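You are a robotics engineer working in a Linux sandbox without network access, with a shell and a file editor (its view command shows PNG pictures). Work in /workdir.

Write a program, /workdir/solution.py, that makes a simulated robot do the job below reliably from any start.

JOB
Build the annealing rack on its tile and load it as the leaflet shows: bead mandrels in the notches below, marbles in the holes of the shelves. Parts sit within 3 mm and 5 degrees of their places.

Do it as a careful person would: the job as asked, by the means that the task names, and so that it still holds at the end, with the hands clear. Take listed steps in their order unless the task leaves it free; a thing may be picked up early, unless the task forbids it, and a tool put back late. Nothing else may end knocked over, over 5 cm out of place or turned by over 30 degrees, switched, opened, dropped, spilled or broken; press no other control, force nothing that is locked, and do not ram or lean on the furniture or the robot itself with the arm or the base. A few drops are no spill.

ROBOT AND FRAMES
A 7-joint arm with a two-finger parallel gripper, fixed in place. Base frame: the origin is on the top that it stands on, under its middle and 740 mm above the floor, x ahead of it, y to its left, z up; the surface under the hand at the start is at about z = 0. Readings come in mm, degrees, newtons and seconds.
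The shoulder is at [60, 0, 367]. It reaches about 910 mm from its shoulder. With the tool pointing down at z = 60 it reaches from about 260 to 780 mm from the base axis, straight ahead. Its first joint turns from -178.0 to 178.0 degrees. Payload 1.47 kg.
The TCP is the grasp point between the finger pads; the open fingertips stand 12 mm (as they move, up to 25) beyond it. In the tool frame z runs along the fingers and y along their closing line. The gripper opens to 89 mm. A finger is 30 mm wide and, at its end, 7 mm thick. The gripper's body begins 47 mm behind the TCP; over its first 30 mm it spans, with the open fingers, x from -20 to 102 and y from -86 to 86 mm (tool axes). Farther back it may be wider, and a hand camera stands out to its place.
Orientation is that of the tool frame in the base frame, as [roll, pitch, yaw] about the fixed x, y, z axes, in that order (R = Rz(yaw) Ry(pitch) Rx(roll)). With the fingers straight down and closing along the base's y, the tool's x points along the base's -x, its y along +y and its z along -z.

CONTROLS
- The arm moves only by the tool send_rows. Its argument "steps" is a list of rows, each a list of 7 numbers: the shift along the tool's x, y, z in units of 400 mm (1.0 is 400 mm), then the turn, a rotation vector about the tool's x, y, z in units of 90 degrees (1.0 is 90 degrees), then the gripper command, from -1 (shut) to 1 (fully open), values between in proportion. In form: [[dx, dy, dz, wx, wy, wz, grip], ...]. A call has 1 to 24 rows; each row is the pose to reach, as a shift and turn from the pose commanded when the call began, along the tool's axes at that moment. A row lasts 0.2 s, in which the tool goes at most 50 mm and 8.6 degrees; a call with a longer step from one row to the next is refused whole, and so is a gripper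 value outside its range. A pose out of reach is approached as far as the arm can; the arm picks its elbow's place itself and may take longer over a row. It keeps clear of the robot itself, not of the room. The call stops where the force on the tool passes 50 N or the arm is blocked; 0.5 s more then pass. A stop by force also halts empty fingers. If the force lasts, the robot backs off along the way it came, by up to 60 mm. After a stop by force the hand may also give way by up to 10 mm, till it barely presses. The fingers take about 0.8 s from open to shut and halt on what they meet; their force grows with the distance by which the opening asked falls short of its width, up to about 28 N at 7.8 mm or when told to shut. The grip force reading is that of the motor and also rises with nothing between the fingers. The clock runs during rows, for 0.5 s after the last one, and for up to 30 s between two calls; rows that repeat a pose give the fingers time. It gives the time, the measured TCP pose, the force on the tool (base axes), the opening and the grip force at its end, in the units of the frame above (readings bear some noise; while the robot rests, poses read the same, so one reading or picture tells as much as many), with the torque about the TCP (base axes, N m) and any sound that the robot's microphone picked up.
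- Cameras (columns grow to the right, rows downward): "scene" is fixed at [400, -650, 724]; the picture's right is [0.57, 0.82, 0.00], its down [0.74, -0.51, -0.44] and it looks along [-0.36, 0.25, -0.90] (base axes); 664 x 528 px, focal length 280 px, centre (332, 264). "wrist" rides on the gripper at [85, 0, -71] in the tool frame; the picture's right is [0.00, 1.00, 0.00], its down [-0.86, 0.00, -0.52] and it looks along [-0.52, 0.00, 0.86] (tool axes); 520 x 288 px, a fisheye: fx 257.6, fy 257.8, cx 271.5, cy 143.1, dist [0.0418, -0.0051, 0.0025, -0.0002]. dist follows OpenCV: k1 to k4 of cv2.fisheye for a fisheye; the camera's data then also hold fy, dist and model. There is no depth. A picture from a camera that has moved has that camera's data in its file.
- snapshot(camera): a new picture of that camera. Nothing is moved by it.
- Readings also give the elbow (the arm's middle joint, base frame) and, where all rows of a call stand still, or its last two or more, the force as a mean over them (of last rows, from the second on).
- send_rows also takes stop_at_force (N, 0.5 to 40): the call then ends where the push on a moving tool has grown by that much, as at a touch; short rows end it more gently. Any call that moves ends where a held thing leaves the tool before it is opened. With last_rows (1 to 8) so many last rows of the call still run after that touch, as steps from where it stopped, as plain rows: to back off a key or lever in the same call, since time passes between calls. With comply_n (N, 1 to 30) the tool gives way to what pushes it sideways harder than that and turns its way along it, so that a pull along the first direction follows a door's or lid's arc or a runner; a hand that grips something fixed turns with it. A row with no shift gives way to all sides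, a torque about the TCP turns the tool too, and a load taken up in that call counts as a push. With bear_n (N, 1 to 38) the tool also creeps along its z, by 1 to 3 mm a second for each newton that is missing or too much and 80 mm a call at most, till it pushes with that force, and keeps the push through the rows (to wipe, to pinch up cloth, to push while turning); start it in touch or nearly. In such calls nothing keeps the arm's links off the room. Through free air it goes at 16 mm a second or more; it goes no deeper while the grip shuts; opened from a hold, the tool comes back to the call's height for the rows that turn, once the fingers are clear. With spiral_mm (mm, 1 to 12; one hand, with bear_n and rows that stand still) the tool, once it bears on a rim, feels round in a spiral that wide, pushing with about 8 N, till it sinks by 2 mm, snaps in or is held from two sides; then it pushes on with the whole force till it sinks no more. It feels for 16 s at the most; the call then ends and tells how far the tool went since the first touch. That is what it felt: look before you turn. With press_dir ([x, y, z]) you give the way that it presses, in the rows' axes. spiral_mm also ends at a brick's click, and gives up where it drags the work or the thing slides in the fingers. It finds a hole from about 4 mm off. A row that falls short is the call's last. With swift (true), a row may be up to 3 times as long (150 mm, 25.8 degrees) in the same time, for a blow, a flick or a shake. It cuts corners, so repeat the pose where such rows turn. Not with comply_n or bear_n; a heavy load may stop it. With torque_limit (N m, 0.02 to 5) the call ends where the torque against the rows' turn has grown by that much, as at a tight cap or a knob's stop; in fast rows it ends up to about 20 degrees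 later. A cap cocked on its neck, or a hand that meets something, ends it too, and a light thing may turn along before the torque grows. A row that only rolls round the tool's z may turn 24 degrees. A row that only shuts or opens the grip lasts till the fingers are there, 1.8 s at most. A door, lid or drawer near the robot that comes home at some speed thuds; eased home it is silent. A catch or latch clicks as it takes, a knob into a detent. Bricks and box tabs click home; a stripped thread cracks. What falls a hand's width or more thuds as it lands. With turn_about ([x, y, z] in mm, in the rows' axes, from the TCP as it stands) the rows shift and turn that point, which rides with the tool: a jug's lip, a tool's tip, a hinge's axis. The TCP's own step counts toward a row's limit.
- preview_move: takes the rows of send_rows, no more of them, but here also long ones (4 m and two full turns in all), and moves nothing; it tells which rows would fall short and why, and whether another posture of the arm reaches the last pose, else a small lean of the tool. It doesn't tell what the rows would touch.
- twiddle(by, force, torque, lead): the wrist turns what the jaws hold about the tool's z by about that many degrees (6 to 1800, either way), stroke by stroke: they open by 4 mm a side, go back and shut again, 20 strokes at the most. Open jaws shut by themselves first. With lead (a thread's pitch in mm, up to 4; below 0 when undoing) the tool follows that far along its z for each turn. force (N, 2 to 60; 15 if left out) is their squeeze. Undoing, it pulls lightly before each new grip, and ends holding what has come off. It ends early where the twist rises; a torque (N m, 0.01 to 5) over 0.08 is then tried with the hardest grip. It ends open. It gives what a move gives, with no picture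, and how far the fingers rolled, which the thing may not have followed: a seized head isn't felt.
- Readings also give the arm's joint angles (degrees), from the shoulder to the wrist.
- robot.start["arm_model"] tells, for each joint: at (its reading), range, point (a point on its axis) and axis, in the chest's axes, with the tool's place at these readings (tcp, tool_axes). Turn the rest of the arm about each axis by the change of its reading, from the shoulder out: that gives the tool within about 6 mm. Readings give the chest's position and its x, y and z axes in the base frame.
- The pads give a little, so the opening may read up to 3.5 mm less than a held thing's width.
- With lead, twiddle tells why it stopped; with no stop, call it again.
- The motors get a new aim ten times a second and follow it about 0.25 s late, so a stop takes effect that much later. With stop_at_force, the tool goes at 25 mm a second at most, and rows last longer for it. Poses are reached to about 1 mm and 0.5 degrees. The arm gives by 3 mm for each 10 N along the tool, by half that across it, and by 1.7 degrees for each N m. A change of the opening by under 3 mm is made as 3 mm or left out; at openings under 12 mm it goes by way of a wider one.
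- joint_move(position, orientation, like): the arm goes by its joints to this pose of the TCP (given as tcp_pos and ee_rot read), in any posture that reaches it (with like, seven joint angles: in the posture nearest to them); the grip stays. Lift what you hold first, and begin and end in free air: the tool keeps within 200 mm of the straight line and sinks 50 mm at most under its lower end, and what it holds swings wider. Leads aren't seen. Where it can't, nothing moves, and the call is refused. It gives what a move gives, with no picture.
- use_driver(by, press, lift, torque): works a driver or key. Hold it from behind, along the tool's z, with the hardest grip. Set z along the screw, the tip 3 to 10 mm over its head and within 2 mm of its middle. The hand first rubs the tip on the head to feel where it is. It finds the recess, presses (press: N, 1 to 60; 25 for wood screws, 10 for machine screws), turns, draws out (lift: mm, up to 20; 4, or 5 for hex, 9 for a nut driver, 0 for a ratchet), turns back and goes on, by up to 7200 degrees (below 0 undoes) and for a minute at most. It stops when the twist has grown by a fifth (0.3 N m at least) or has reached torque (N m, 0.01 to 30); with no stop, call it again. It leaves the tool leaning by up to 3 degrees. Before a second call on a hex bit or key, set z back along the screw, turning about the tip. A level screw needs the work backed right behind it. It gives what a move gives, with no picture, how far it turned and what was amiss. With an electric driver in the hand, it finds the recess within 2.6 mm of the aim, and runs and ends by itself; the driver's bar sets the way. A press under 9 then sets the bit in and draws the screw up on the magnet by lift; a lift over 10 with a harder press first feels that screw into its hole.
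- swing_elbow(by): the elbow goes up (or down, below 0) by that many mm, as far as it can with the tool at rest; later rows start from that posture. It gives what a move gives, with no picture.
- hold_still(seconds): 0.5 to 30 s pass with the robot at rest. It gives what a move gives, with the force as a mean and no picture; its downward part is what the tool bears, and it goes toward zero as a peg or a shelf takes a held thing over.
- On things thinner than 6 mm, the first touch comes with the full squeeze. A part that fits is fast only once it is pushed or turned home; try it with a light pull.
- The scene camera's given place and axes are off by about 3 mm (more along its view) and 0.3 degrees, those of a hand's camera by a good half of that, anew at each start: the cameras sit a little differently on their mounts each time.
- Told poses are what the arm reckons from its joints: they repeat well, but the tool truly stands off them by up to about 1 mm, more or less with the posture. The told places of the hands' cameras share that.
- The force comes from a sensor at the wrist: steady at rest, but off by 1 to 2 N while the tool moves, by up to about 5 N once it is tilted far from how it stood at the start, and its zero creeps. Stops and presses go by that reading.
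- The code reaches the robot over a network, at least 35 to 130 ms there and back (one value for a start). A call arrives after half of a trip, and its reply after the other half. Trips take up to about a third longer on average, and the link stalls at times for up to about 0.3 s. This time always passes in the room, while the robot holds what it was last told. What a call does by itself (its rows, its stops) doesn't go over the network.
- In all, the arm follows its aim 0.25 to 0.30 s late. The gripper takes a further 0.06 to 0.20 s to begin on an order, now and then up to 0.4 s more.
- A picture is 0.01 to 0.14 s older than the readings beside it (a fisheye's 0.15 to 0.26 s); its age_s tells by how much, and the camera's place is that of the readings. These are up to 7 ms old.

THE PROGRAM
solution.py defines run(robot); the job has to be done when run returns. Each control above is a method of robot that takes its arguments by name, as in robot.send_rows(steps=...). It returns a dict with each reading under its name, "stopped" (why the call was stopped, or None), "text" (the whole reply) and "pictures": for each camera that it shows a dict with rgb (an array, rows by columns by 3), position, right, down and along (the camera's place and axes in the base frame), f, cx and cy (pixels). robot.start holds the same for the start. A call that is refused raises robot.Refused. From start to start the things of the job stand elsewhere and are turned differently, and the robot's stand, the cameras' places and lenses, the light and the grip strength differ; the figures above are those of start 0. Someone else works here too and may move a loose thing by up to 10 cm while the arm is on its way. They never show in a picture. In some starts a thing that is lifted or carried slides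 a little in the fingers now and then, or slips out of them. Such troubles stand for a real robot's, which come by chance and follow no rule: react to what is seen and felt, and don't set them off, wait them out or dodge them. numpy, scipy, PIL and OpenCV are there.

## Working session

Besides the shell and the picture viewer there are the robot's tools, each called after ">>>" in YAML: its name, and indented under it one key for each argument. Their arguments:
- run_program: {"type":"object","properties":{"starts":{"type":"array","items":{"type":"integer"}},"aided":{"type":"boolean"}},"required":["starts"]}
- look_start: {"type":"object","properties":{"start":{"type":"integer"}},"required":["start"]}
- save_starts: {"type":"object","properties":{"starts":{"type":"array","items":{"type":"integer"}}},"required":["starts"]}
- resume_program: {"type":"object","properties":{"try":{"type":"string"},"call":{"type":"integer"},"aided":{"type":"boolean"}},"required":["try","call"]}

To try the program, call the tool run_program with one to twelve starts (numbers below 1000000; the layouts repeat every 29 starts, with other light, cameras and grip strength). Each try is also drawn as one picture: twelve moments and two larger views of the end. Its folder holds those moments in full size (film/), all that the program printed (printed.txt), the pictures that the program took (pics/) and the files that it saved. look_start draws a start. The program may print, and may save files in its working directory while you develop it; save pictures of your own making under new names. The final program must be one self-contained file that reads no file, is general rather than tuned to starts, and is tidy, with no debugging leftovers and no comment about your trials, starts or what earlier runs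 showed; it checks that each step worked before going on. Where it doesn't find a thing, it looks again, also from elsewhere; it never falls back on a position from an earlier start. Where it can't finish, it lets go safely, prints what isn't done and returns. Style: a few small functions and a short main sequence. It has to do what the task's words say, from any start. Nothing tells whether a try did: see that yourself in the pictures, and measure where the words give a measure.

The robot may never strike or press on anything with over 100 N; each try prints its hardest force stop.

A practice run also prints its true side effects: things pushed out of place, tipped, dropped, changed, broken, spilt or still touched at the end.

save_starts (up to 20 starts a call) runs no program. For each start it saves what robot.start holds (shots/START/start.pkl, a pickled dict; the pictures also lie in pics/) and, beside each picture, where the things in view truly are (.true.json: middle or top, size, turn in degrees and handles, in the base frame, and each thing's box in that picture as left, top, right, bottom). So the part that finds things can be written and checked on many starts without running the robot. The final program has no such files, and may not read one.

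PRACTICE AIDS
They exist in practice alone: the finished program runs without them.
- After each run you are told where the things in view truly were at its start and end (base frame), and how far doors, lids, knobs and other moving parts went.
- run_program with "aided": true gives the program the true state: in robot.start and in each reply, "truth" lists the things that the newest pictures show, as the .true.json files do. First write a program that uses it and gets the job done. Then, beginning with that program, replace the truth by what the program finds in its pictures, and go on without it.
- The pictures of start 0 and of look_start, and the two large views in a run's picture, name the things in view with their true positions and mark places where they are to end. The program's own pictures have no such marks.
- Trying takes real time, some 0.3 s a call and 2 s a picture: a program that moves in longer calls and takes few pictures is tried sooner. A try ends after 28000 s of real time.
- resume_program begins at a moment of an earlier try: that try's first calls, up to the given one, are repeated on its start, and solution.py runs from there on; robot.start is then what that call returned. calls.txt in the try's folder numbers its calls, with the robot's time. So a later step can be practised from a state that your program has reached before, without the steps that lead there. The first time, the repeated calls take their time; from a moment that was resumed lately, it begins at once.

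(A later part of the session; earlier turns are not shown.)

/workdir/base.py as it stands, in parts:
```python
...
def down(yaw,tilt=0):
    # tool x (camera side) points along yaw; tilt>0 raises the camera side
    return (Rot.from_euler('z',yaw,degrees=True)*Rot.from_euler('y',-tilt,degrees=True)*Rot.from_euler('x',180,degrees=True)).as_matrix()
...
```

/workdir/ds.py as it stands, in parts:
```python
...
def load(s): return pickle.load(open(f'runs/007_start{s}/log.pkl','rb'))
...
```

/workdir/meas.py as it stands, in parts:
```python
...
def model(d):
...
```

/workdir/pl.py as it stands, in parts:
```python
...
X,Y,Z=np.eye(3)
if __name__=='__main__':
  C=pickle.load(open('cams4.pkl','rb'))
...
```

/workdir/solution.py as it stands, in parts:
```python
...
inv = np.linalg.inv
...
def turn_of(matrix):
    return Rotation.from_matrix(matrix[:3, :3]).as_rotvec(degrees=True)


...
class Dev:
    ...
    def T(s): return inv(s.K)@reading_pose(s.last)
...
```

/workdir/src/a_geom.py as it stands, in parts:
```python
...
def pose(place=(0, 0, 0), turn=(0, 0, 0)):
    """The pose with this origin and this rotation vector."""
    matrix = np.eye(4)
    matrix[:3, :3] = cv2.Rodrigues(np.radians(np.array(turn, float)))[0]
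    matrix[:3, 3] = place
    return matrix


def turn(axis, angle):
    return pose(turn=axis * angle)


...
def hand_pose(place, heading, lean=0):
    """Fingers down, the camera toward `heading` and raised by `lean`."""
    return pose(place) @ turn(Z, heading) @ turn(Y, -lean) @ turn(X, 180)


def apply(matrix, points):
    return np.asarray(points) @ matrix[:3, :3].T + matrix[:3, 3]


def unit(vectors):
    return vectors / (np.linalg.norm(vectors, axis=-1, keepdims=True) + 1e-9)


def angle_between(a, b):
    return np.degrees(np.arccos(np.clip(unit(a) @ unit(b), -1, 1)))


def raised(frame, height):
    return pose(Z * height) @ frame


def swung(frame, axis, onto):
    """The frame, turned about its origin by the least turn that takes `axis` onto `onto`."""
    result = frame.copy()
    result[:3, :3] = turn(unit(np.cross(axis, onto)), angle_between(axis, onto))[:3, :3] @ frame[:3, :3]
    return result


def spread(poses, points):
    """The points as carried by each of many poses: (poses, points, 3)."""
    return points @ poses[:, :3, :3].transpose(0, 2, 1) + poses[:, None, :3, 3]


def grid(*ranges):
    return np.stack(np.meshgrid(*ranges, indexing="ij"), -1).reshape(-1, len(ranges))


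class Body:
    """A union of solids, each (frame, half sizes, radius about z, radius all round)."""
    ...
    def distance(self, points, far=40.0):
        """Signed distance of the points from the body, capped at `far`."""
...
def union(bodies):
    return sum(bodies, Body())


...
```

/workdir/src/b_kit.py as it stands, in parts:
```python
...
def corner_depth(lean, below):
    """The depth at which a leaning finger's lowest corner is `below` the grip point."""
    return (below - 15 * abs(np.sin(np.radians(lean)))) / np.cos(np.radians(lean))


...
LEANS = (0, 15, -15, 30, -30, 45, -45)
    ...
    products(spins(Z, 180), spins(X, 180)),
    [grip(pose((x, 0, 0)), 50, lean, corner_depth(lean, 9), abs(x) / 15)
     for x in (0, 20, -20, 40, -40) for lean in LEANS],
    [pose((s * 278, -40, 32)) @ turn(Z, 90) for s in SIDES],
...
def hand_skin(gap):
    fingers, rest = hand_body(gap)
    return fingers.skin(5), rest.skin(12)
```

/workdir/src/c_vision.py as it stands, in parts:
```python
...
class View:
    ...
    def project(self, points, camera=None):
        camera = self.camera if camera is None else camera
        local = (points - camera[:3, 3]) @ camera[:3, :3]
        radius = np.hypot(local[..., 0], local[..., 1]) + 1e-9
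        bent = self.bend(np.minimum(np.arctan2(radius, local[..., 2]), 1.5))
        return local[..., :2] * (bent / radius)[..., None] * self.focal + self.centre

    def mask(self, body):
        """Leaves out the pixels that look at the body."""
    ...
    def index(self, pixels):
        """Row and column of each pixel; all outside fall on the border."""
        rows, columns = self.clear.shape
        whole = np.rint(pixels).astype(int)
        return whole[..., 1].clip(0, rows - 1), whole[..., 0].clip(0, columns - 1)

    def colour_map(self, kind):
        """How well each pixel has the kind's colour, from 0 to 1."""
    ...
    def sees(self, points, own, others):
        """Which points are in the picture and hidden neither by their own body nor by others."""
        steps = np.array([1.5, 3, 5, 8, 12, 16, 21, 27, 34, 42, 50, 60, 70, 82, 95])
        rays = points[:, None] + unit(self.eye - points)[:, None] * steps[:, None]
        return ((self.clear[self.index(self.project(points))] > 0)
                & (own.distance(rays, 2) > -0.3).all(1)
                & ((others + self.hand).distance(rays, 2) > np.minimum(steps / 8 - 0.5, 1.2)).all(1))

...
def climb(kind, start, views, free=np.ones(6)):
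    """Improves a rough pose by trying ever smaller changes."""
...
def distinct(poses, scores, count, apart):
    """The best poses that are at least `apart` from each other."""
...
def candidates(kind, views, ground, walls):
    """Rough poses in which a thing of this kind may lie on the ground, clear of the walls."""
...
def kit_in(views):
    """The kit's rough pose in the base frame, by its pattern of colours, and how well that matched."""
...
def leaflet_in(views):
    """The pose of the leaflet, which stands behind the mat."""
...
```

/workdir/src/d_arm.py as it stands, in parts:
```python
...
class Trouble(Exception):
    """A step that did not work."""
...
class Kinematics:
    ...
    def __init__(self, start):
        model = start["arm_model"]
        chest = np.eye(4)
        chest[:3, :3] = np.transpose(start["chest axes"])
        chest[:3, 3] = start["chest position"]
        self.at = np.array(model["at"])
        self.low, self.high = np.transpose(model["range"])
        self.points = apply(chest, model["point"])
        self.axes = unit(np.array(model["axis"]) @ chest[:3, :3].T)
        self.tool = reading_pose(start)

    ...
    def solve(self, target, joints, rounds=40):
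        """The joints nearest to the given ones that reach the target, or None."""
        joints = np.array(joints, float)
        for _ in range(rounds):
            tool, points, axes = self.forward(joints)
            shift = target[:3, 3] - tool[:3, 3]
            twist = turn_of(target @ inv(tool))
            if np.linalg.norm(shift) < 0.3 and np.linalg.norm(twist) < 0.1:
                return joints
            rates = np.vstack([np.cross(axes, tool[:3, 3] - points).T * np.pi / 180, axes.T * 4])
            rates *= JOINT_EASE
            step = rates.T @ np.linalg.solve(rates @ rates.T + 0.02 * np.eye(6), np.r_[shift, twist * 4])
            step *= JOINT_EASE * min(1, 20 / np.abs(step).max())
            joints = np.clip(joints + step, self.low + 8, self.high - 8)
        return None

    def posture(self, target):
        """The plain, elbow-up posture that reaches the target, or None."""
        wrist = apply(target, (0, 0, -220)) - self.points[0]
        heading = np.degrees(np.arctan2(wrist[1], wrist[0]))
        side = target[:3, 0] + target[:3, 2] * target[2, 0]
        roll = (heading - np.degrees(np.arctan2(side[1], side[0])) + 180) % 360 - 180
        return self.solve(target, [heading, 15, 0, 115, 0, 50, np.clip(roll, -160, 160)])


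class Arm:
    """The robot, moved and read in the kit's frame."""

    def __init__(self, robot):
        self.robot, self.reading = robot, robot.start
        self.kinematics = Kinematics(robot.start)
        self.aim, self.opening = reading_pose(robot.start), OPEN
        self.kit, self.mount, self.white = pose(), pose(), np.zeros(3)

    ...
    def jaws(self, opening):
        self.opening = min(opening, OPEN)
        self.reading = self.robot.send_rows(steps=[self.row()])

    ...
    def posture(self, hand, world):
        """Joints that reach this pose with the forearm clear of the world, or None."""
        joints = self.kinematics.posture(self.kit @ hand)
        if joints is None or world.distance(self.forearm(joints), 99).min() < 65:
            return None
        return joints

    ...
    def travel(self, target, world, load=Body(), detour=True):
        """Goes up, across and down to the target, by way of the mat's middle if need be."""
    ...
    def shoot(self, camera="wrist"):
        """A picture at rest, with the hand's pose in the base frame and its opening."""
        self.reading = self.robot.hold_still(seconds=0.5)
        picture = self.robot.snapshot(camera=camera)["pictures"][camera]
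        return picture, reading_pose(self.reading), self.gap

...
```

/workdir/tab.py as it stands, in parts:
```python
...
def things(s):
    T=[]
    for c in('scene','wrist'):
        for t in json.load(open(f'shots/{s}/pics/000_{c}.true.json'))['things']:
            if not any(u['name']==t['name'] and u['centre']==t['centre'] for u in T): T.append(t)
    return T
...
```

```bash
cd /workdir && cat > src/e_bench.py <<'E'


# ---------------------------------------------------------------- what is where

SURE = 0.38                   # the least score of a thing that is really there
TOURS = (                     # the camera's place and heading for each picture
    [((x, -160, 300), -90) for x in (190, 0, -190)] + [((x, 80, 300), 90) for x in (-190, 0, 190)],
    [((x, y, 290), 0) for x, y in ((330, -170), (330, 20), (60, 30), (60, -170))]
    + [((x, y, 290), 180) for x, y in ((-60, -170), (-60, 30), (-330, 20), (-330, -170))])


@dataclass(eq=False)
class Part:
    kind: Kind
    pose: np.ndarray          # None while it is lost

    @property
    def body(self):
        return Body() if self.pose is None else self.kind.body.at(self.pose)

    @property
    def placed(self):
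        return any(self.sits_at(goal) for goal in self.kind.goals)

    def sits_at(self, place):
        if self.pose is None or (np.abs(self.pose - place)[:3, 3] > (2.5, 2.5, 4)).any():
            return False
        return self.turned_as(place, 4.5)

    def turned_as(self, frame, tolerance):
        turns = inv(tidied(self.kind, self.pose)) @ frame @ self.kind.symmetries
        return np.trace(turns[:, :3, :3], axis1=1, axis2=2).max() > 1 + 2 * np.cos(np.radians(tolerance))


def tidied(kind, frame):
    """The same pose, with a round thing's meaningless roll set to a plain value."""
    axis = frame[:3, 2] * np.sign(frame[2, 2] + 1e-9)
    if kind is MARBLE:
        return pose(frame[:3, 3])
    if kind.symmetries is not ROUND:
        return frame
    heading = np.degrees(np.arctan2(axis[1], axis[0])) if axis[2] < 0.97 else 0
    return swung(pose(frame[:3, 3], Z * heading), Z, axis)


def settled(kind, frame, ground):
    """The pose, levelled if it is nearly level and set on what bears it."""
    rise = frame[2, :3]
    axis = np.abs(rise).argmax()
    if abs(rise[axis]) > np.cos(np.radians(4)):
        frame = swung(frame, frame[:3, axis], Z * np.sign(rise[axis]))
    for place in kind.homes + kind.goals:
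        if Part(kind, frame).sits_at(place):
            return raised(frame, place[2, 3] - frame[2, 3])
    skin = apply(frame, kind.body.skin(4))
    gap = ground.distance(skin[skin[:, 2] < skin[:, 2].min() + 1]).min()
    return raised(frame, -gap) if abs(gap) < 3.5 else frame


def colour_seen(kind, frame, views, others):
    """The share of the thing's visible core that has its colour, and how many points are visible."""
    core = apply(frame, kind.core)
    colours = np.concatenate([view.colour_map(kind)[view.index(view.project(core))][view.sees(core, Body(), others)]
                              for view in views])
    return colours.sum() / (len(colours) + 0.5), len(colours)


def locate(kind, guess, views, others, slack=(4, 4, 4, 8, 8, 8), about=None):
    """The thing's pose near the guess, and a score of how surely it is there."""
    about = pose(guess[:3, 3]) if about is None else about
    frame, share = fit(kind.outline, kind.body, guess, views, others, slack, about)
    return frame, share * colour_seen(kind, frame, views, others)[0]


def overlaps(kind, frame, body):
    return body.distance(apply(frame, np.vstack([kind.core, kind.body.skin(8)]))).min() < -4


class Bench:
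    """What the robot knows of the things on the table."""

    def __init__(self, arm):
        self.arm = arm
        self.parts = [Part(kind, home) for kind in PARTS for home in kind.homes]
        self.walls = union(LEAFLET.body.at(pose((x, 150, 6), X * 60)) for x in (-200, 200))
        self.surveys = 0

    def world(self, *without):
        return FIXTURES + self.walls + union(part.body for part in self.parts if part not in without)

    def tour(self, stations):
        shots = []
        for place, heading in stations:
            hand = hand_pose(place, heading, 25) @ pose((-85, 0, 71))
            if self.arm.posture(hand, self.world()) is not None:
                self.arm.travel(hand, self.world())
                shots.append(self.arm.shoot())
        return shots

    def views(self, shots):
        views = [self.arm.view(shot) for shot in shots]
        for view in views:
            view.mask(self.walls)
        return views

    def get_bearings(self):
        """Finds the kit, the camera's true seat, the leaflet and then the parts."""
        arm, prior = self.arm, self.walls
        arm.move(raised(arm.hand, max(0, 400 - arm.hand[2, 3])))
        shots = [arm.shoot("scene"), arm.shoot()]
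        for stations in TOURS:
            arm.kit = arm.kit @ kit_in([arm.view(shot) for shot in shots])
            self.walls = prior + ROBOT_STAND.at(inv(arm.kit))
            shots = shots[2:] + self.tour(stations)
            if self.calibrate(shots):
                break
        else:
            raise Trouble("the kit was not found")
        leaflet, share = leaflet_in([arm.view(shot) for shot in shots])
        self.walls = (LEAFLET.body.at(leaflet) if share > 0.5 else prior) + ROBOT_STAND.at(inv(arm.kit))
        self.take_stock(self.views(shots))

    def calibrate(self, shots):
        """Sets the kit's pose, the camera's seat and the tile's colour; tells whether the kit fits."""
        arm = self.arm
        arm.kit = arm.kit @ kit_in([arm.view(shot) for shot in shots])
        views = [arm.view(shot) for shot in shots]
        told, parts = views[0].camera, union(part.body for part in self.parts)
        frame, share = fit(KIT_OUTLINE, FIXTURES, pose(), views, parts, (5, 5, 0.05, 0.02, 0.02, 1, 2, 2, 4, 0.3, 0.3, 0.3),
                           reaches=(9, 7, 6, 4, 2.5, 1.5, 1.5))
        if share < 0.55:
            return False
        arm.kit, arm.mount = arm.kit @ frame, inv(told) @ views[0].camera
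        tile = apply(frame, grid(np.linspace(-70, 70, 8), (-20, 0, 20), [TILE_TOP]))
        arm.white = np.median(np.vstack([view.tones[view.index(view.project(tile))][view.sees(tile, Body(), Body())]
                                         for view in views]), 0)
        return True

    def survey(self):
        """Looks the table over, and from other sides too if a part is not found."""
        shots = []
        for stations in TOURS:
            shots += self.tour(stations)
            self.take_stock(self.views(shots))
            if all(part.pose is not None for part in self.parts):
                break

    def take_stock(self, views):
        """Checks each part where it was last seen, and searches for those that are not there."""
        for part in self.parts:
            if part.pose is not None:
                others = self.world(part)
                frame, score = locate(part.kind, part.pose, views, others)
                if score > SURE:
                    part.pose = settled(part.kind, frame, others)
                elif not part.placed or colour_seen(part.kind, part.pose, views, others)[1] > len(part.kind.core):
                    part.pose = None
        for kind in PARTS:
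            lost = [part for part in self.parts if part.kind is kind and part.pose is None]
            found = self.search(kind, views) if lost else []
            for frame in found:
                if lost and not overlaps(kind, frame, union(part.body for part in self.parts)):
                    lost.pop().pose = settled(kind, frame, self.world())

    def search(self, kind, views):
        """All poses in which a thing of this kind shows, the surest first."""
        others = self.world()
        ground = FIXTURES + union(part.body for part in self.parts if part.placed)
        guesses = [tidied(kind, climb(kind, rough, views)[0]) for rough in candidates(kind, views, ground, self.walls)]
        if kind is REST:
            guesses += [guess @ turn(X, 180) for guess in guesses]
        fits = [locate(kind, guess, views, others) for guess in guesses + kind.homes + kind.goals]
        return [tidied(kind, frame) for frame, score in sorted(fits, key=lambda found: -found[1]) if score > SURE]
E
cat > src/f_plan.py <<'E'


# ---------------------------------------------------------------- planning

HOVER = 55                    # from here the hand looks at a part before taking it


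@dataclass(eq=False)
class Move:
    """How a part gets from one pose to another."""
    part: Part
    grip: Grip
    source: np.ndarray
    target: np.ndarray
    cost: float


def backed(hand, distance):
    """The hand drawn back as nearly upward as it can go between its fingers."""
    across = hand[:3, 1]
    return pose(unit(Z - across * across[2]) * distance) @ hand


def clearances(hand, gap, others):
    """How far the fingers, and the rest of the hand, keep from other things on their way in."""
    hands = np.array([backed(hand, distance) for distance in (0, 12, 30)])
    return [others.distance(spread(hands, points), far).min() for points, far in zip(hand_skin(gap), (10, 20))]


def crowding(hand, width, others):
    fingers, rest = clearances(hand, min(width + 7, OPEN), others)
    if fingers < 0.8 or rest < 4:
        return np.inf
    return 6 / fingers - 0.6 + 30 / rest - 1.5


def opening_for(hand, width, others):
    """The widest fair opening for which the fingers have room."""
    narrow = clearances(hand, min(width + 7, OPEN), others)[0]
    for margin in (18, 14, 10):
        fingers, rest = clearances(hand, min(width + margin, OPEN), others)
        if fingers > min(narrow - 0.7, margin / 3) and rest > 4:
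            return width + margin
    return width + 7


def awkwardness(arm, hands):
    """The cost of leaning the hand, of tipping its jaws and of winding the wrist."""
    lean = np.degrees(np.arccos(np.clip(-hands[:, 2, 2], -1, 1)))
    outward = unit((hands[:, :3, 3] - inv(arm.kit)[:3, 3]) * (1, 1, 0))
    winding = 1 - (unit(hands[:, :3, 0] * (1, 1, 0)) * outward).sum(1)
    return np.where(lean > 66, np.inf, (lean / 18) ** 2 + 8 * hands[:, 2, 1] ** 2 + 0.3 * winding ** 2)


def best_stance(arm, frames, grip, others, limit):
    """Of these poses of a part, the one that the hand holds most easily, and its cost if under the limit."""
    hands, best = frames @ grip.hand, None
    costs = awkwardness(arm, hands)
    for i in np.argsort(costs):
        if costs[i] > limit - 0.2:
            break
        cost = costs[i] + crowding(hands[i], grip.width, others)
        if cost < limit and all(arm.posture(backed(hands[i], d), others) is not None for d in (0, HOVER + 25)):
            best, limit = frames[i], cost
    return best, limit


def in_the_way(kind, frame, body):
    """Whether the body lies over a part in this pose."""
    return body.distance(spread(np.array([raised(frame, h) for h in (8, 20, 40)]), kind.body.skin(6))).min() < -0.5


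def plan(bench, part, targets, steepest, ignored=None):
    """The easiest move of the part to one of the targets, or None."""
    kind, others = part.kind, bench.world(part, ignored)
    loose = union(other.body for other in bench.parts if other not in (part, ignored) and not other.placed)
    targets = [target for target in targets if not in_the_way(kind, target, loose)]
    if not targets or in_the_way(kind, part.pose, union(other.body for other in bench.parts if other not in (part, ignored))):
        return None
    sources = part.pose @ np.array(kind.symmetries)
    targets = np.array([target @ symmetry for target in targets for symmetry in kind.symmetries])
    best, limit = None, 40
    for grip in sorted(kind.grips, key=lambda grip: grip.cost):
        usable = targets[(targets @ grip.hand)[:, 2, 2] < -np.cos(np.radians(steepest))]
        least = grip.cost + awkwardness(bench.arm, usable @ grip.hand).min(initial=np.inf)
        source, taking = best_stance(bench.arm, sources, grip, others, limit - least) if least < limit else (None, 0)
        if source is not None:
            target, putting = best_stance(bench.arm, usable, grip, others, limit - grip.cost - taking)
            if target is not None:
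                limit = grip.cost + taking + putting
                best = Move(part, grip, source, target, limit)
    return best


def free_places(bench, part, stands):
    """A few roomy places on the mat, away from where the part is, for setting it down."""
    skin = part.kind.body.skin(8)
    others = TILE + HOLDERS + union(other.body for other in bench.parts)
    frames = np.array([pose((x, y, MAT_TOP - apply(stand, skin)[:, 2].min())) @ stand
                       for x, y in grid(np.arange(-280, 281, 14), np.arange(-190, 71, 14)) for stand in stands])
    points = spread(frames, skin)
    rim = -box((-310, 310), (-220, 100), (-99, 999)).distance(points).max(1)
    room = np.minimum(others.distance(points).min(1), rim / 2)
    return distinct(frames, np.where(room > 7, room, 0), 5, 45)


def set_aside(bench, part, ignored=None):
    """A move that sets the part down on a free place, as handily turned as can be."""
    for stands in part.kind.stands:
        move = plan(bench, part, free_places(bench, part, stands), 66, ignored)
        if move:
            return move
    return None


def next_move(bench, kind, goal):
    """The move that fills the goal, else one that makes this possible."""
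    loose = [part for part in bench.parts if part.pose is not None and not part.placed]
    spares = [part for part in loose if part.kind is kind]
    if not spares:
        raise Trouble(f"no {kind.name} is in sight")
    moves = [move for part in spares if (move := plan(bench, part, [goal], 32))]
    if moves:
        return min(moves, key=lambda move: move.cost)
    for part in spares:
        nearness = {other: min(other.body.distance([part.pose[:3, 3], goal[:3, 3]], 150)) for other in loose}
        for other in sorted(loose, key=nearness.get)[:5]:
            if other is not part and plan(bench, part, [goal], 32, other) and (move := set_aside(bench, other)):
                return move
        if move := set_aside(bench, part):
            return move
    for part, other in itertools.product(spares, loose):
        if other is not part and other.body.distance(part.pose[:3, 3], 150) < 110:
            if set_aside(bench, part, other) and (move := set_aside(bench, other)):
                return move
    raise Trouble(f"no {kind.name} can be taken")
E
cat > t_plan.py <<'E'
for f in ('a_geom','b_kit','c_vision','d_arm','e_bench','f_plan'): exec(open(f'src/{f}.py').read())
import pickle,time,sys,json
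from tab import things,frame
print(json.dumps([t for t in things(3) if 'rest' in t['name'] or 'post' in t['name']]))
print(json.dumps([t for t in things(0) if 'post' in t['name']]))
print(json.dumps([t for t in things(5) if 'rest' in t['name']]))
E
python t_plan.py
```

```text
[{"name": "notched mandrel rest", "centre": [610.0, -176.0, 35.0], "size": [140.0, 12.0, 36.0], "yaw": -135.0, "tilt": 0, "foot_top_z": [17.0, 53.0], "box": [407, 202, 447, 215]}, {"name": "notched mandrel rest", "centre": [350.0, 38.0, 29.0], "size": [140.0, 12.0, 36.0], "yaw": 44.0, "tilt": 55, "foot_top_z": [13.0, 44.0], "box": [411, 279, 460, 300]}, {"name": "kiln post", "centre": [339.0, -67.0, 50.0], "size": [22.0, 22.0, 72.0], "yaw": 115.0, "tilt": 0, "foot_top_z": [14.0, 86.0], "box": [458, 264, 472, 279]}, {"name": "kiln post", "centre": [235.0, 52.0, 50.0], "size": [22.0, 22.0, 72.0], "yaw": 147.0, "tilt": 0, "foot_top_z": [14.0, 86.0], "box": [457, 312, 473, 326]}, {"name": "kiln post", "centre": [531.0, -238.0, 50.0], "size": [22.0, 22.0, 72.0], "yaw": -66.0, "tilt": 0, "foot_top_z": [14.0, 86.0], "box": [450, 204, 461, 220]}, {"name": "kiln post", "centre": [341.0, 97.0, 28.0], "size": [22.0, 22.0, 72.0], "yaw": 40.0, "tilt": 82, "foot_top_z": [8.0, 48.0], "box": [419, 289, 427, 312]}]
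[{"name": "kiln post", "centre": [327.0, -151.0, 11.0], "size": [22.0, 22.0, 72.0], "yaw": -171.0, "tilt": 90, "foot_top_z": [-5.0, 27.0], "box": [451, 258, 469, 277]}, {"name": "kiln post", "centre": [385.0, -151.0, 16.0], "size": [22.0, 22.0, 72.0], "yaw": 7.0, "tilt": 77, "foot_top_z": [-5.0, 38.0], "box": [466, 272, 488, 291]}, {"name": "kiln post", "centre": [194.0, -222.0, 54.0], "size": [22.0, 22.0, 72.0], "yaw": 0.0, "tilt": 0, "foot_top_z": [18.0, 90.0], "box": [407, 230, 420, 246]}, {"name": "kiln post", "centre": [564.0, -163.0, 11.0], "size": [22.0, 22.0, 72.0], "yaw": -78.0, "tilt": 90, "foot_top_z": [-4.0, 26.0], "box": [511, 328, 541, 351]}]
[{"name": "notched mandrel rest", "centre": [646.0, -282.0, 35.0], "size": [140.0, 12.0, 36.0], "yaw": -135.0, "tilt": 0, "foot_top_z": [17.0, 53.0], "box": [308, 232, 344, 242]}, {"name": "notched mandrel rest", "centre": [563.0, 122.0, 6.0], "size": [140.0, 12.0, 36.0], "yaw": -41.0, "tilt": 90, "foot_top_z": [0.0, 12.0], "box": [258, 291, 272, 328]}]
```

```bash
cd /workdir && cat > src/g_job.py <<'E'


# ---------------------------------------------------------------- the job

def take(bench, move):
    """Looks at the part from close by, grips and lifts it; gives its pose in the hand."""
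    arm, part, grip = bench.arm, move.part, move.grip
    others, hand = bench.world(part), move.source @ grip.hand
    hovers = [backed(hand, HOVER + more) for more in (0, 20, 45, 75)]
    arm.travel(next((h for h in hovers if min(clearances(h, OPEN, others)) > 8), hovers[-1]), bench.world())
    frame, score = locate(part.kind, move.source, bench.views([arm.shoot()]), others, (4, 4, 1.5, 4, 4, 6))
    if score < SURE:
        raise Trouble(f"the {part.kind.name} is not where it was")
    part.pose = settled(part.kind, frame, others)
    hand = part.pose @ grip.hand
    arm.jaws(opening_for(hand, grip.width, others))
    if not (arm.move(backed(hand, 40), 10, stop_at_force=6) and arm.move(hand, 3, stop_at_force=5)):
        raise Trouble(f"the fingers met something at the {part.kind.name}")
    held = pose((inv(arm.hand) @ hand)[:3, 3] * (1, 0, 1)) @ inv(grip.hand)
    arm.jaws(0)
    check_hold(arm, move)
    arm.move(raised(hand, 25), 8)
    check_hold(arm, move)
    return held


def check_hold(arm, move):
    if not -5 < arm.gap - move.grip.width < 3:
        raise Trouble(f"the {move.part.kind.name} is not well in the fingers")


def sight(bench, move, held):
    """Measures the part in the hand, and the target on the tile, in one picture."""
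    arm, kind, others = bench.arm, move.part.kind, bench.world(move.part)
    views = bench.views([arm.shoot()])
    check_hold(arm, move)
    frame, score = locate(kind, arm.hand @ held, views, others, (2, 0.4, 1, 1, 2, 1), arm.hand @ pose(Z * 15))
    if score < SURE:
        raise Trouble(f"the {kind.name} has shifted in the fingers")
    parts = union(part.body for part in bench.parts if part is not move.part) + kind.body.at(frame)
    tile, _ = fit(TILE_OUTLINE, TILE, pose(), views, parts, (1, 1, 0.7, 0.05, 0.05, 0.3), reaches=(4, 2.5, 1.5))
    return inv(arm.hand) @ frame, tile @ move.target


def put(bench, move, held):
    """Carries the part over its target, lines it up by sight, lowers it home and lets go."""
    arm, part, kind = bench.arm, move.part, move.part.kind
    others, above = bench.world(part), kind.sink + 10
    arm.travel(raised(move.target, above) @ inv(held), others, kind.body.at(held))
    for attempt in range(5):
        held, target = sight(bench, move, held)
        hand = target @ inv(held)
        arm.move(raised(hand, kind.sink + 4), 4, stop_at_force=4)
        arm.move(raised(hand, -3), 1.5, stop_at_force=3)
        check_hold(arm, move)
        if (arm.hand @ held)[2, 3] < target[2, 3] + 3:
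            break
        arm.move(raised(hand, above), 8)
    else:
        raise Trouble(f"the {kind.name} does not go in")
    arm.jaws(opening_for(hand, move.grip.width, others))
    arm.move(backed(hand, HOVER), 10)
    arm.jaws(OPEN)
    frame, score = locate(kind, move.target, bench.views([arm.shoot()]), others, (3, 3, 1, 3, 3, 3))
    part.pose = settled(kind, frame, others)
    if score < SURE:
        raise Trouble(f"the {kind.name} did not stay where it was put")


def open_goals(bench):
    return [(kind, goal) for kind in PARTS for goal in kind.goals
            if not any(part.kind is kind and part.sits_at(goal) for part in bench.parts)]


def run(robot):
    bench = Bench(Arm(robot))
    bench.get_bearings()
    for _ in range(24):
        if not open_goals(bench):
            break
        move = next_move(bench, *open_goals(bench)[0])
        put(bench, move, take(bench, move))
E
cat > src/z_dev.py <<'E'


# ---- dev hooks
import pickle, time as _time
_LOG = open("log.txt", "w"); _SHOTS = []; _T0 = _time.process_time()
def L(*a): print(*a, file=_LOG, flush=True)
def _f(v, n=1): return "(" + ",".join(f"{x:.{n}f}" for x in v) + ")"
def _p(T): return _f(T[:3, 3]) + _f(turn_of(T))
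def _h(T): return _f(T[:3, 3]) + "hd%.0f ln%.0f" % (np.degrees(np.arctan2(T[1, 0], T[0, 0])), np.degrees(np.arcsin(T[2, 0])))
def _wrap(owner, name, after):
    old = owner[name] if isinstance(owner, dict) else getattr(owner, name)
    def new(*a, **k):
        try: r = old(*a, **k)
        except Trouble as e:
            L("  !!", name, e); raise
        after(r, *a, **k); return r
    if isinstance(owner, dict): owner[name] = new
    else: setattr(owner, name, new)
def _mv(r, arm, target, *a, **k):
    E = arm.hand[:3, 3] - target[:3, 3]
    L("    t%.0f move" % arm.reading["t"], _h(target), "err", _f(E), _f(turn_of(arm.hand @ inv(target))), "F", _f(inv(arm.kit)[:3, :3] @ arm.reading["force"]), "gap", arm.gap, arm.reading["stopped"] or "", {x: y for x, y in k.items() if x != "stop_at_force"} or "")
_wrap(Arm, "move", _mv)
_wrap(Arm, "travel", lambda r, arm, t, *a, **k: L("    t%.0f travel" % arm.reading["t"], _h(t), "via z%.0f" % (inv(arm.kit) @ arm.aim)[2, 3], np.round(arm.reading["joint angles"]).astype(int).tolist()))
_wrap(Arm, "jaws", lambda r, arm, o: L("    jaws %.0f" % o, arm.gap, arm.reading["finger_force"], "F", _f(inv(arm.kit)[:3, :3] @ arm.reading["force"])))
def _sh(r, arm, *a):
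    _SHOTS.append(dict(shot=r, kit=arm.kit, mount=arm.mount, white=arm.white, fits=[], t=arm.reading["t"])); L("    shot", len(_SHOTS) - 1)
_wrap(Arm, "shoot", _sh)
def _loc(r, kind, guess, views, *a, **k):
    if len(views) == 1:
        L("    locate", kind.name, _f(r[0][:3, 3]), "d", _f((r[0] - guess)[:3, 3]), _f(turn_of(r[0] @ inv(guess))), "score %.2f" % r[1]); _SHOTS[-1]["fits"].append((kind.name, r[0], guess))
_wrap(globals(), "locate", _loc)
def _fit(r, outline, own, guess, views, *a, **k):
    if outline is TILE_OUTLINE or outline is KIT_OUTLINE:
        L("    tile", _p(r[0]), "%.2f" % r[1]); _SHOTS[-1]["fits"].append(("tile", r[0], guess))
_wrap(globals(), "fit", _fit)
def _nm(m, *a): L("MOVE", m.part.kind.name, _f(m.source[:3, 3], 0), "->", _f(m.target[:3, 3], 0), "w", m.grip.width, "cost %.1f" % m.cost, _h(m.source @ m.grip.hand), _h(m.target @ m.grip.hand), "cpu %.0f" % (_time.process_time() - _T0))
_wrap(globals(), "next_move", _nm)
_wrap(Bench, "take_stock", lambda r, b, v: L("STOCK", *[p.kind.name[:2] + ("?" if p.pose is None else "*" if p.placed else _f(p.pose[:3, 3], 0) + ("t%.0f" % angle_between(p.pose[:3, 2], Z) if p.kind in (REST, POST) else "")) for p in b.parts]))
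for _n in ("take", "put"): _wrap(globals(), _n, lambda *a, **k: None)
_run = run
def run(robot):
    try: _run(robot)
    finally:
        L("END cpu %.0f" % (_time.process_time() - _T0)); pickle.dump(_SHOTS, open("shots.pkl", "wb"))
E
cat > mk.sh <<'E'
#!/bin/bash
# mk.sh [final]
cd /workdir; cat src/[a-g]_*.py > solution.py; [ "$1" = final ] || cat src/z_dev.py >> solution.py; python -m py_compile solution.py; wc -l solution.py
E
chmod +x mk.sh; ./mk.sh
cat > t_plan.py <<'E'
exec(open('ds.py').read())
for f in ('e_bench','f_plan','g_job'): exec(open(f'src/{f}.py').read())
def _f(v, n=0): return "(" + ",".join(f"{x:.{n}f}" for x in v) + ")"
def _h(T): return "hd%.0f ln%.0f ro%.0f" % (np.degrees(np.arctan2(T[1, 0], T[0, 0])), np.degrees(np.arcsin(T[2, 0])), np.degrees(np.arcsin(T[2, 1])))
class R: pass
import os
for s in [int(a) for a in sys.argv[1:]]:
    r=R(); r.start=pickle.load(open(f'shots/{s}/start.pkl','rb')); arm=Arm(r); b=Bench(arm); t=time.time()
    if os.path.exists(f'v/b{s}.pkl'):
        arm.kit,b.walls,ps=pickle.load(open(f'v/b{s}.pkl','rb'))
        for p,q in zip(b.parts,ps): p.pose=q
    else:
        L=load(s); shots=[(e['cam'],e['tool'],e['gap']) for e in L if e['tag']=='survey']
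        print(b.calibrate(shots)); lf,sh=leaflet_in([arm.view(x) for x in shots]); b.walls=LEAFLET.body.at(lf)+ROBOT_STAND.at(inv(arm.kit)); b.take_stock(b.views(shots))
        pickle.dump((arm.kit,b.walls,[p.pose for p in b.parts]),open(f'v/b{s}.pkl','wb'))
    print('S',s,'%.0fs'%(time.time()-t),[p.kind.name for p in b.parts if p.pose is None])
    for i in range(30):
        if not open_goals(b): break
        t=time.time()
        try: m=next_move(b,*open_goals(b)[0])
        except Trouble as e: print('  !!',e); break
        m.part.pose=tidied(m.part.kind,m.target)
        if m.cost>4 or not m.part.placed or time.time()-t>3: print('  ',m.part.kind.name,_f(m.source[:3,3]),_f(m.target[:3,3]),m.grip.width,'c%.1f'%m.cost,_h(m.source@m.grip.hand),'|',_h(m.target@m.grip.hand),'%.1fs'%(time.time()-t))
E
export OMP_NUM_THREADS=1 OPENBLAS_NUM_THREADS=1; (timeout 560 python t_plan.py 0 3 5 9 11 > a.txt 2>&1 &  timeout 560 python t_plan.py 13 14 18 23 24 > b.txt 2>&1; wait); cat a.txt b.txt
```

```text
1303 solution.py
True
S 0 31s []
   post (-33,137,11) (-224,-162,50) 22 c19.9 hd99 ln35 ro0 | hd-75 ln-55 ro0 3.7s
  !! no post can be taken
True
S 3 39s []
  !! no rest can be taken
True
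S 5 36s []
  !! no rest can be taken
True
S 9 33s []
   post (161,136,21) (70,-148,50) 22 c15.5 hd-89 ln6 ro0 | hd-75 ln-60 ro-0 1.3s
  !! no shelf can be taken
True
S 11 32s []
   mandrel (69,-180,33) (54,0,48) 21 c5.9 hd180 ln3 ro7 | hd-90 ln-0 ro0 0.1s
   post (100,137,11) (-70,-148,50) 22 c22.9 hd-88 ln-25 ro0 | hd180 ln65 ro0 1.3s
  !! no shelf can be taken
True
S 13 39s []
   mandrel (-70,-130,34) (54,0,48) 21 c9.7 hd-179 ln5 ro24 | hd-90 ln-0 ro15 0.2s
   post (88,145,11) (-224,-162,50) 22 c24.1 hd-86 ln-25 ro0 | hd-120 ln65 ro0 3.4s
  !! no post can be taken
True
S 14 28s []
   post (-248,-190,50) (91,40,56) 22 c5.7 hd-150 ln30 ro0 | hd-165 ln30 ro0 0.9s
   post (186,135,11) (-70,-148,50) 22 c18.2 hd-106 ln-25 ro0 | hd180 ln65 ro0 1.4s
   post (-129,180,11) (70,-148,50) 22 c21.1 hd-176 ln-25 ro0 | hd-135 ln65 ro0 1.1s
  !! no shelf can be taken
True
S 18 27s []
   post (-118,41,36) (70,-148,50) 22 c7.1 hd-180 ln26 ro0 | hd-135 ln-35 ro0 1.2s
   post (27,137,11) (224,-162,50) 22 c23.4 hd92 ln30 ro0 | hd-105 ln-60 ro-0 1.7s
True
S 23 29s []
   post (-18,146,11) (70,-148,50) 22 c19.6 hd87 ln30 ro0 | hd-75 ln-60 ro-0 2.1s
True
S 24 34s []
   post (-140,151,11) (70,-148,50) 22 c18.3 hd-86 ln-30 ro0 | hd0 ln60 ro0 1.5s
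```

```bash
cd /workdir && sed -i 's/                    part.pose = settled(part.kind, frame, others)\n                elif/XX/' src/e_bench.py && python - <<'E'
s=open('/workdir/src/e_bench.py').read()
s=s.replace("""                if score > SURE:
                    part.pose = settled(part.kind, frame, others)""","""                if score > SURE:
                    part.pose = settled(part.kind, tidied(part.kind, frame), others)""")
open('/workdir/src/e_bench.py','w').write(s)
E
cat > t_dbg.py <<'E'
src=open('t_plan.py').read(); exec(src[:src.index('for s in [int')])
def bench_of(s):
    r=R(); r.start=pickle.load(open(f'shots/{s}/start.pkl','rb')); arm=Arm(r); b=Bench(arm)
    arm.kit,b.walls,ps=pickle.load(open(f'v/b{s}.pkl','rb'))
    for p,q in zip(b.parts,ps): p.pose=tidied(p.kind,q)
    return b
def why(b,p,frames,n=12,sel=lambda g:True):
    o=b.world(p); out=[]
    for g in p.kind.grips:
        if not sel(g): continue
        H=np.array(frames)@g.hand; c=awkwardness(b.arm,H)
        for h,ci in zip(H,c):
            if ci<99: out.append((ci+g.cost,g,h))
    for c,g,h in sorted(out,key=lambda r:r[0])[:n]:
        q=b.arm.kinematics.posture(b.arm.kit@h)
        print('   c%.1f w%d'%(c,g.width),_f(h[:3,3]),_h(h),_f(clearances(h,g.width+7,o),1),None if q is None else _f(q),b.arm.posture(h,o) is not None,b.arm.posture(backed(h,80),o) is not None)
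if __name__=='__main__':
  for s in (9,11,14):
    b=bench_of(s); print('S',s,'base',_f(inv(b.arm.kit)[:3,3]))
    for p in b.parts:
        if p.kind is SHELF: why(b,p,p.pose@np.array(SHELF.symmetries[::2]),5)
  for s in (3,5):
    b=bench_of(s); print('S',s,'base',_f(inv(b.arm.kit)[:3,3]))
    for p in b.parts:
        if p.kind is REST and abs(p.pose[2,1])<.9:
            why(b,p,p.pose@np.array(REST.symmetries),14,lambda g:g.width>20); F=free_places(b,p,REST.stands[1]); print([_f(f[:3,3]) for f in F]); why(b,p,F[:2],8,lambda g:g.width>20)
E
python t_dbg.py
```

```text
S 9 base (490,237,-0)
   c0.1 w50 (-278,-40,46) hd-90 ln-0 ro-0 (8.5,20.0) None False False
   c0.5 w50 (-278,-40,46) hd90 ln0 ro0 (8.5,20.0) None False False
   c0.8 w50 (-278,-45,49) hd-90 ln-15 ro-0 (8.5,20.0) None False False
   c0.8 w50 (-278,-35,49) hd-90 ln15 ro-0 (8.5,20.0) None False False
   c1.2 w50 (-278,-35,49) hd90 ln-15 ro0 (8.5,20.0) None False False
   c0.0 w50 (278,-40,46) hd-90 ln0 ro0 (8.3,20.0) (9,16,-0,163,-0,1,-36) True True
   c0.7 w50 (278,-45,49) hd-90 ln-15 ro0 (8.3,20.0) (14,18,-2,152,-19,24,-15) True True
   c0.7 w50 (278,-36,49) hd-90 ln15 ro0 (8.3,20.0) (4,18,10,153,125,6,-156) True True
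   c1.0 w50 (278,-40,46) hd90 ln-0 ro-0 (8.3,20.0) (9,16,0,163,0,1,144) True True
   c1.3 w50 (278,-60,46) hd-90 ln0 ro0 (8.3,20.0) (11,17,-0,160,-0,3,-34) True True
S 11 base (490,287,-0)
   c0.1 w50 (-278,-40,46) hd-90 ln0 ro-0 (8.3,-2.7) None False False
   c0.6 w50 (-278,-40,46) hd90 ln-0 ro0 (8.3,-2.7) None False False
   c0.8 w50 (-278,-45,49) hd-90 ln-15 ro-0 (8.3,-2.7) None False False
   c0.8 w50 (-278,-35,49) hd-90 ln15 ro-0 (8.3,-1.5) None False False
   c1.3 w50 (-278,-35,49) hd90 ln-15 ro0 (8.3,-1.5) None False False
   c0.0 w50 (278,-40,46) hd-90 ln0 ro0 (8.4,12.4) (14,19,-0,155,-0,5,-31) True True
   c0.7 w50 (278,-45,49) hd-90 ln-15 ro0 (8.4,10.6) (18,22,-1,143,-14,28,-15) True True
   c0.7 w50 (278,-35,49) hd-90 ln15 ro0 (8.4,10.6) (0,23,19,145,126,-0,-154) True True
   c1.0 w50 (278,-40,46) hd90 ln-0 ro-0 (8.4,12.4) (14,19,0,155,0,5,149) True True
   c1.3 w50 (278,-60,46) hd-90 ln0 ro0 (8.4,12.4) (16,21,-0,152,-0,7,-29) True True
S 14 base (490,287,0)
   c0.1 w50 (-278,-40,46) hd-90 ln-0 ro-0 (8.2,12.5) None False False
   c0.6 w50 (-278,-40,46) hd90 ln0 ro0 (8.2,12.5) None False False
   c0.8 w50 (-278,-45,49) hd-90 ln-15 ro-0 (8.2,10.8) None False False
   c0.8 w50 (-278,-36,49) hd-90 ln15 ro-0 (8.2,10.8) None False False
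   c1.3 w50 (-278,-36,49) hd90 ln-15 ro0 (8.2,10.8) None False False
   c0.0 w50 (278,-40,46) hd-90 ln0 ro0 (8.3,12.4) (14,19,-0,155,-0,5,-31) True True
   c0.7 w50 (278,-45,49) hd-90 ln-15 ro0 (8.3,10.7) (18,22,-1,143,-14,28,-15) True True
   c0.7 w50 (278,-35,49) hd-90 ln15 ro0 (8.3,10.7) (-0,23,19,145,126,-0,-154) True True
   c1.0 w50 (278,-40,46) hd90 ln-0 ro-0 (8.3,12.4) (14,19,-0,155,-0,5,149) True True
   c1.3 w50 (278,-60,46) hd-90 ln0 ro0 (8.2,12.4) (16,21,-0,152,-0,7,-29) True True
S 3 base (340,286,-0)
   c8.0 w36 (131,12,46) hd89 ln0 ro-34 (-3.9,7.5) None False True
   c8.0 w36 (131,12,46) hd89 ln0 ro-34 (-3.9,7.5) None False True
   c8.4 w36 (133,18,49) hd97 ln-12 ro-34 (-4.6,0.5) None False False
   c8.4 w36 (133,18,49) hd97 ln-12 ro-34 (-4.6,0.5) None False False
   c8.7 w36 (132,6,49) hd80 ln13 ro-34 (-4.6,-1.2) None False True
   c8.7 w36 (132,6,49) hd80 ln13 ro-34 (-4.6,-1.2) None False True
   c10.1 w36 (133,26,50) hd107 ln-24 ro-34 (-4.9,-8.8) None False False
   c10.1 w36 (133,26,50) hd107 ln-24 ro-34 (-4.9,-8.8) None False False
   c10.7 w36 (133,-2,50) hd71 ln25 ro-34 (-7.6,-7.5) None False True
   c10.7 w36 (133,-2,50) hd71 ln25 ro-34 (-7.6,-7.5) None False True
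   c12.9 w36 (133,35,49) hd118 ln-36 ro-34 (-4.7,-45.8) None False False
   c12.9 w36 (133,35,49) hd118 ln-36 ro-34 (-4.7,-45.8) None False False
   c13.8 w36 (132,-12,49) hd60 ln36 ro-34 (-8.7,-5.2) None False True
   c13.8 w36 (132,-12,49) hd60 ln36 ro-34 (-8.7,-5.2) None False True
['(-154,-50,84)', '(-210,-148,84)', '(210,-148,84)', '(-252,-176,84)', '(252,-176,84)']
   c7.3 w36 (-233,-148,107) hd180 ln-45 ro0 (10.0,20.0) None False False
   c7.3 w36 (-187,-148,107) hd180 ln45 ro0 (10.0,20.0) (11,40,-14,107,-89,23,130) True True
   c8.0 w36 (-154,-27,107) hd90 ln-45 ro0 (10.0,20.0) (-33,31,8,121,76,40,41) True True
   c8.0 w36 (-154,-73,107) hd90 ln45 ro0 (10.0,20.0) (4,61,-2,64,-27,90,146) True True
   c12.1 w36 (-234,-148,98) hd180 ln-60 ro0 (10.0,20.0) None False False
   c12.1 w36 (-186,-148,98) hd180 ln60 ro0 (10.0,20.0) (15,44,-12,109,-108,39,153) True True
   c12.8 w36 (-154,-26,98) hd90 ln-60 ro0 (10.0,16.9) (-40,38,8,119,85,54,27) True True
   c12.9 w36 (-154,-74,98) hd90 ln60 ro0 (10.0,20.0) None False True
S 5 base (440,237,-0)
   c1.0 w36 (128,-247,26) hd-176 ln-0 ro-0 (-4.7,7.9) (14,41,-0,115,0,24,55) True True
   c1.0 w36 (128,-247,26) hd-176 ln-0 ro-0 (-4.7,7.9) (14,41,-0,115,0,24,55) True True
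   c1.7 w36 (122,-247,29) hd-176 ln-15 ro-0 (-3.8,8.4) (8,45,2,104,15,42,38) True True
   c1.7 w36 (122,-247,29) hd-176 ln-15 ro-0 (-3.8,8.4) (8,45,2,104,15,42,38) True True
   c1.7 w36 (134,-246,29) hd-176 ln15 ro-0 (-4.9,12.4) (23,39,-8,121,-33,14,90) True True
   c1.7 w36 (134,-246,29) hd-176 ln15 ro-0 (-4.9,12.4) (23,39,-8,121,-33,14,90) True True
   c3.8 w36 (114,-247,30) hd-176 ln-30 ro-0 (-3.6,10.3) (2,54,2,88,22,62,31) True True
   c3.8 w36 (114,-247,30) hd-176 ln-30 ro-0 (-3.6,10.3) (2,54,2,88,22,62,31) True True
   c3.8 w36 (142,-246,30) hd-176 ln30 ro-0 (-5.7,3.4) (31,40,-13,120,-71,20,132) True True
   c3.8 w36 (142,-246,30) hd-176 ln30 ro-0 (-5.7,3.4) (31,40,-13,120,-71,20,132) True True
   c7.3 w36 (104,-248,29) hd-176 ln-45 ro-0 (-3.4,2.6) (-2,67,3,66,25,84,29) True True
   c7.3 w36 (104,-248,29) hd-176 ln-45 ro-0 (-3.4,2.6) (-2,67,3,66,25,84,29) True True
   c7.3 w36 (151,-245,29) hd-176 ln45 ro-0 (-6.4,-8.3) (38,42,-11,120,-87,35,153) True True
   c7.3 w36 (151,-245,29) hd-176 ln45 ro-0 (-6.4,-8.3) (38,42,-11,120,-87,35,153) True True
['(-154,-50,84)', '(154,-50,84)', '(-210,-148,84)', '(224,-148,84)', '(-252,-176,84)']
   c7.8 w36 (-154,-27,107) hd90 ln-45 ro0 (10.0,20.0) (-41,42,7,102,61,47,51) True True
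   c7.9 w36 (-154,-73,107) hd90 ln45 ro0 (10.0,20.0) (-5,76,-3,39,-30,96,134) True True
   c8.1 w36 (154,-27,107) hd90 ln-45 ro0 (10.0,20.0) (-24,8,3,160,101,41,18) True True
   c8.2 w36 (154,-73,107) hd90 ln45 ro0 (10.0,20.0) (17,33,-1,115,-21,74,164) True True
   c12.7 w36 (-154,-26,98) hd90 ln-60 ro0 (10.0,16.9) (-47,49,8,98,71,59,39) True True
   c12.8 w36 (-154,-74,98) hd90 ln60 ro0 (10.0,20.0) None False False
   c13.0 w36 (154,-26,98) hd90 ln-60 ro0 (10.0,16.9) (-38,20,3,157,98,58,3) True True
   c13.0 w36 (154,-74,98) hd90 ln60 ro0 (10.0,20.0) (20,46,-2,101,-22,90,165) True True
```

```bash
cd /workdir && python - <<'E'
s=open('src/d_arm.py').read()
s=s.replace("""        self.low, self.high = np.transpose(model["range"])
""","""        self.low, self.high = np.transpose(model["range"]) + [[8], [-8]]
        self.low[3], self.high[3] = 38, 170       # the elbow neither stretched nor folded
""").replace("np.clip(joints + step, self.low + 8, self.high - 8)","np.clip(joints + step, self.low, self.high)")
old=s[s.index('    def posture(self, target):'):s.index('class Arm:')]
new='''    def posture(self, target):
        """A plain, elbow-up posture that reaches the target, or None."""
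        wrist = apply(target, (0, 0, -247)) - self.points[0]
        if np.linalg.norm(wrist) > 725:
            return None
        heading = np.degrees(np.arctan2(wrist[1], wrist[0]))
        side = target[:3, 0] + target[:3, 2] * target[2, 0]
        roll = heading - np.degrees(np.arctan2(side[1], side[0]))
        for twist, bend in ((0, 50), (70, 40), (-70, 40), (0, -30)):
            joints = self.solve(target, [heading, 15, 0, 115, twist, bend, (roll - twist + 180) % 360 - 180])
            if joints is not None:
                return joints
        return None


'''
s=s.replace(old,new)
open('src/d_arm.py','w').write(s)
b=open('src/b_kit.py').read()
b=b.replace("""    [grip(pose((x, 0, 0)), 50, lean, corner_depth(lean, 9), abs(x) / 15)
     for x in (0, 20, -20, 40, -40) for lean in LEANS],""","""    [grip(pose((x, 0, 0), X * roll), 50, lean, corner_depth(lean, 9 + abs(roll) / 5), abs(x) / 10 + abs(roll) / 2)
     for x in (0, 20, -20) for lean in LEANS[:5] for roll in (0, 8, -8, 14, -14)],""")
open('src/b_kit.py','w').write(b)
E
./mk.sh
```

```text
1310 solution.py
```

>>> run_program:
  starts: [23]

```text
start 23: the program crashed; ended at 78 s after 36 calls; force stops 0; side effects: setter comb is still touched; picture: runs/008_start23/film.png
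truly, at the start (base frame, mm): notched mandrel rest middle [681.0, -247.0, 35.0], turned -135.0 degrees; narrow kiln shelf middle [739.0, -276.0, 32.0], turned -135.0 degrees; notched mandrel rest middle [375.0, 59.0, 35.0], turned -135.0 degrees; narrow kiln shelf middle [346.0, 117.0, 32.0], turned -135.0 degrees; kiln post middle [830.0, -88.0, 36.0], turned -74.0 degrees; sea swirl marble middle [748.0, -109.0, 37.0], turned 135.0 degrees; bead mandrel middle [691.0, -30.0, 33.0], turned 135.0 degrees; kiln post middle [272.0, 4.0, 50.0], turned -166.0 degrees; sea swirl marble middle [513.0, 126.0, 37.0], turned 135.0 degrees; bead mandrel middle [592.0, 69.0, 33.0], turned 135.0 degrees; kiln post middle [523.0, -256.0, 50.0], turned 110.0 degrees; sea swirl marble middle [706.0, -151.0, 37.0], turned 135.0 degrees; bead mandrel middle [656.0, -65.0, 33.0], turned 135.0 degrees; kiln post middle [423.0, -224.0, 11.0], turned -48.0 degrees; sea swirl marble middle [471.0, 84.0, 37.0], turned 135.0 degrees; bead mandrel middle [556.0, 33.0, 33.0], turned 135.0 degrees
truly, at the end (base frame, mm): notched mandrel rest middle [681.0, -247.0, 35.0], turned -135.0 degrees; narrow kiln shelf middle [739.0, -276.0, 32.0], turned -135.0 degrees; notched mandrel rest middle [486.0, -137.0, 58.0], turned 135.0 degrees; narrow kiln shelf middle [346.0, 117.0, 32.0], turned -135.0 degrees; kiln post middle [830.0, -88.0, 36.0], turned -74.0 degrees; sea swirl marble middle [748.0, -109.0, 37.0], turned 135.0 degrees; bead mandrel middle [691.0, -30.0, 33.0], turned 135.0 degrees; kiln post middle [272.0, 4.0, 50.0], turned -166.0 degrees; sea swirl marble middle [513.0, 126.0, 37.0], turned 135.0 degrees; bead mandrel middle [592.0, 69.0, 33.0], turned 135.0 degrees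; kiln post middle [523.0, -256.0, 50.0], turned 110.0 degrees; sea swirl marble middle [706.0, -151.0, 37.0], turned 135.0 degrees; bead mandrel middle [656.0, -65.0, 33.0], turned 135.0 degrees; kiln post middle [423.0, -224.0, 11.0], turned -48.0 degrees; sea swirl marble middle [471.0, 84.0, 37.0], turned 135.0 degrees; bead mandrel middle [556.0, 33.0, 33.0], turned 135.0 degrees
Traceback (most recent call last):
  File "solution.py", line 1308, in run
    try: _run(robot)
         ~~~~^^^^^^^
  File "solution.py", line 1266, in run
    put(bench, move, take(bench, move))
    ~~~^^^^^^^^^^^^^^^^^^^^^^^^^^^^^^^^
  File "solution.py", line 1279, in new
    try: r = old(*a, **k)
             ~~~^^^^^^^^^
  File "solution.py", line 1235, in put
    held, target = sight(bench, move, held)
                   ~~~~~^^^^^^^^^^^^^^^^^^^
  File "solution.py", line 1223, in sight
    raise Trouble(f"the {kind.name} has shifted in the fingers")
<run_path>.Trouble: the rest has shifted in the fingers
```

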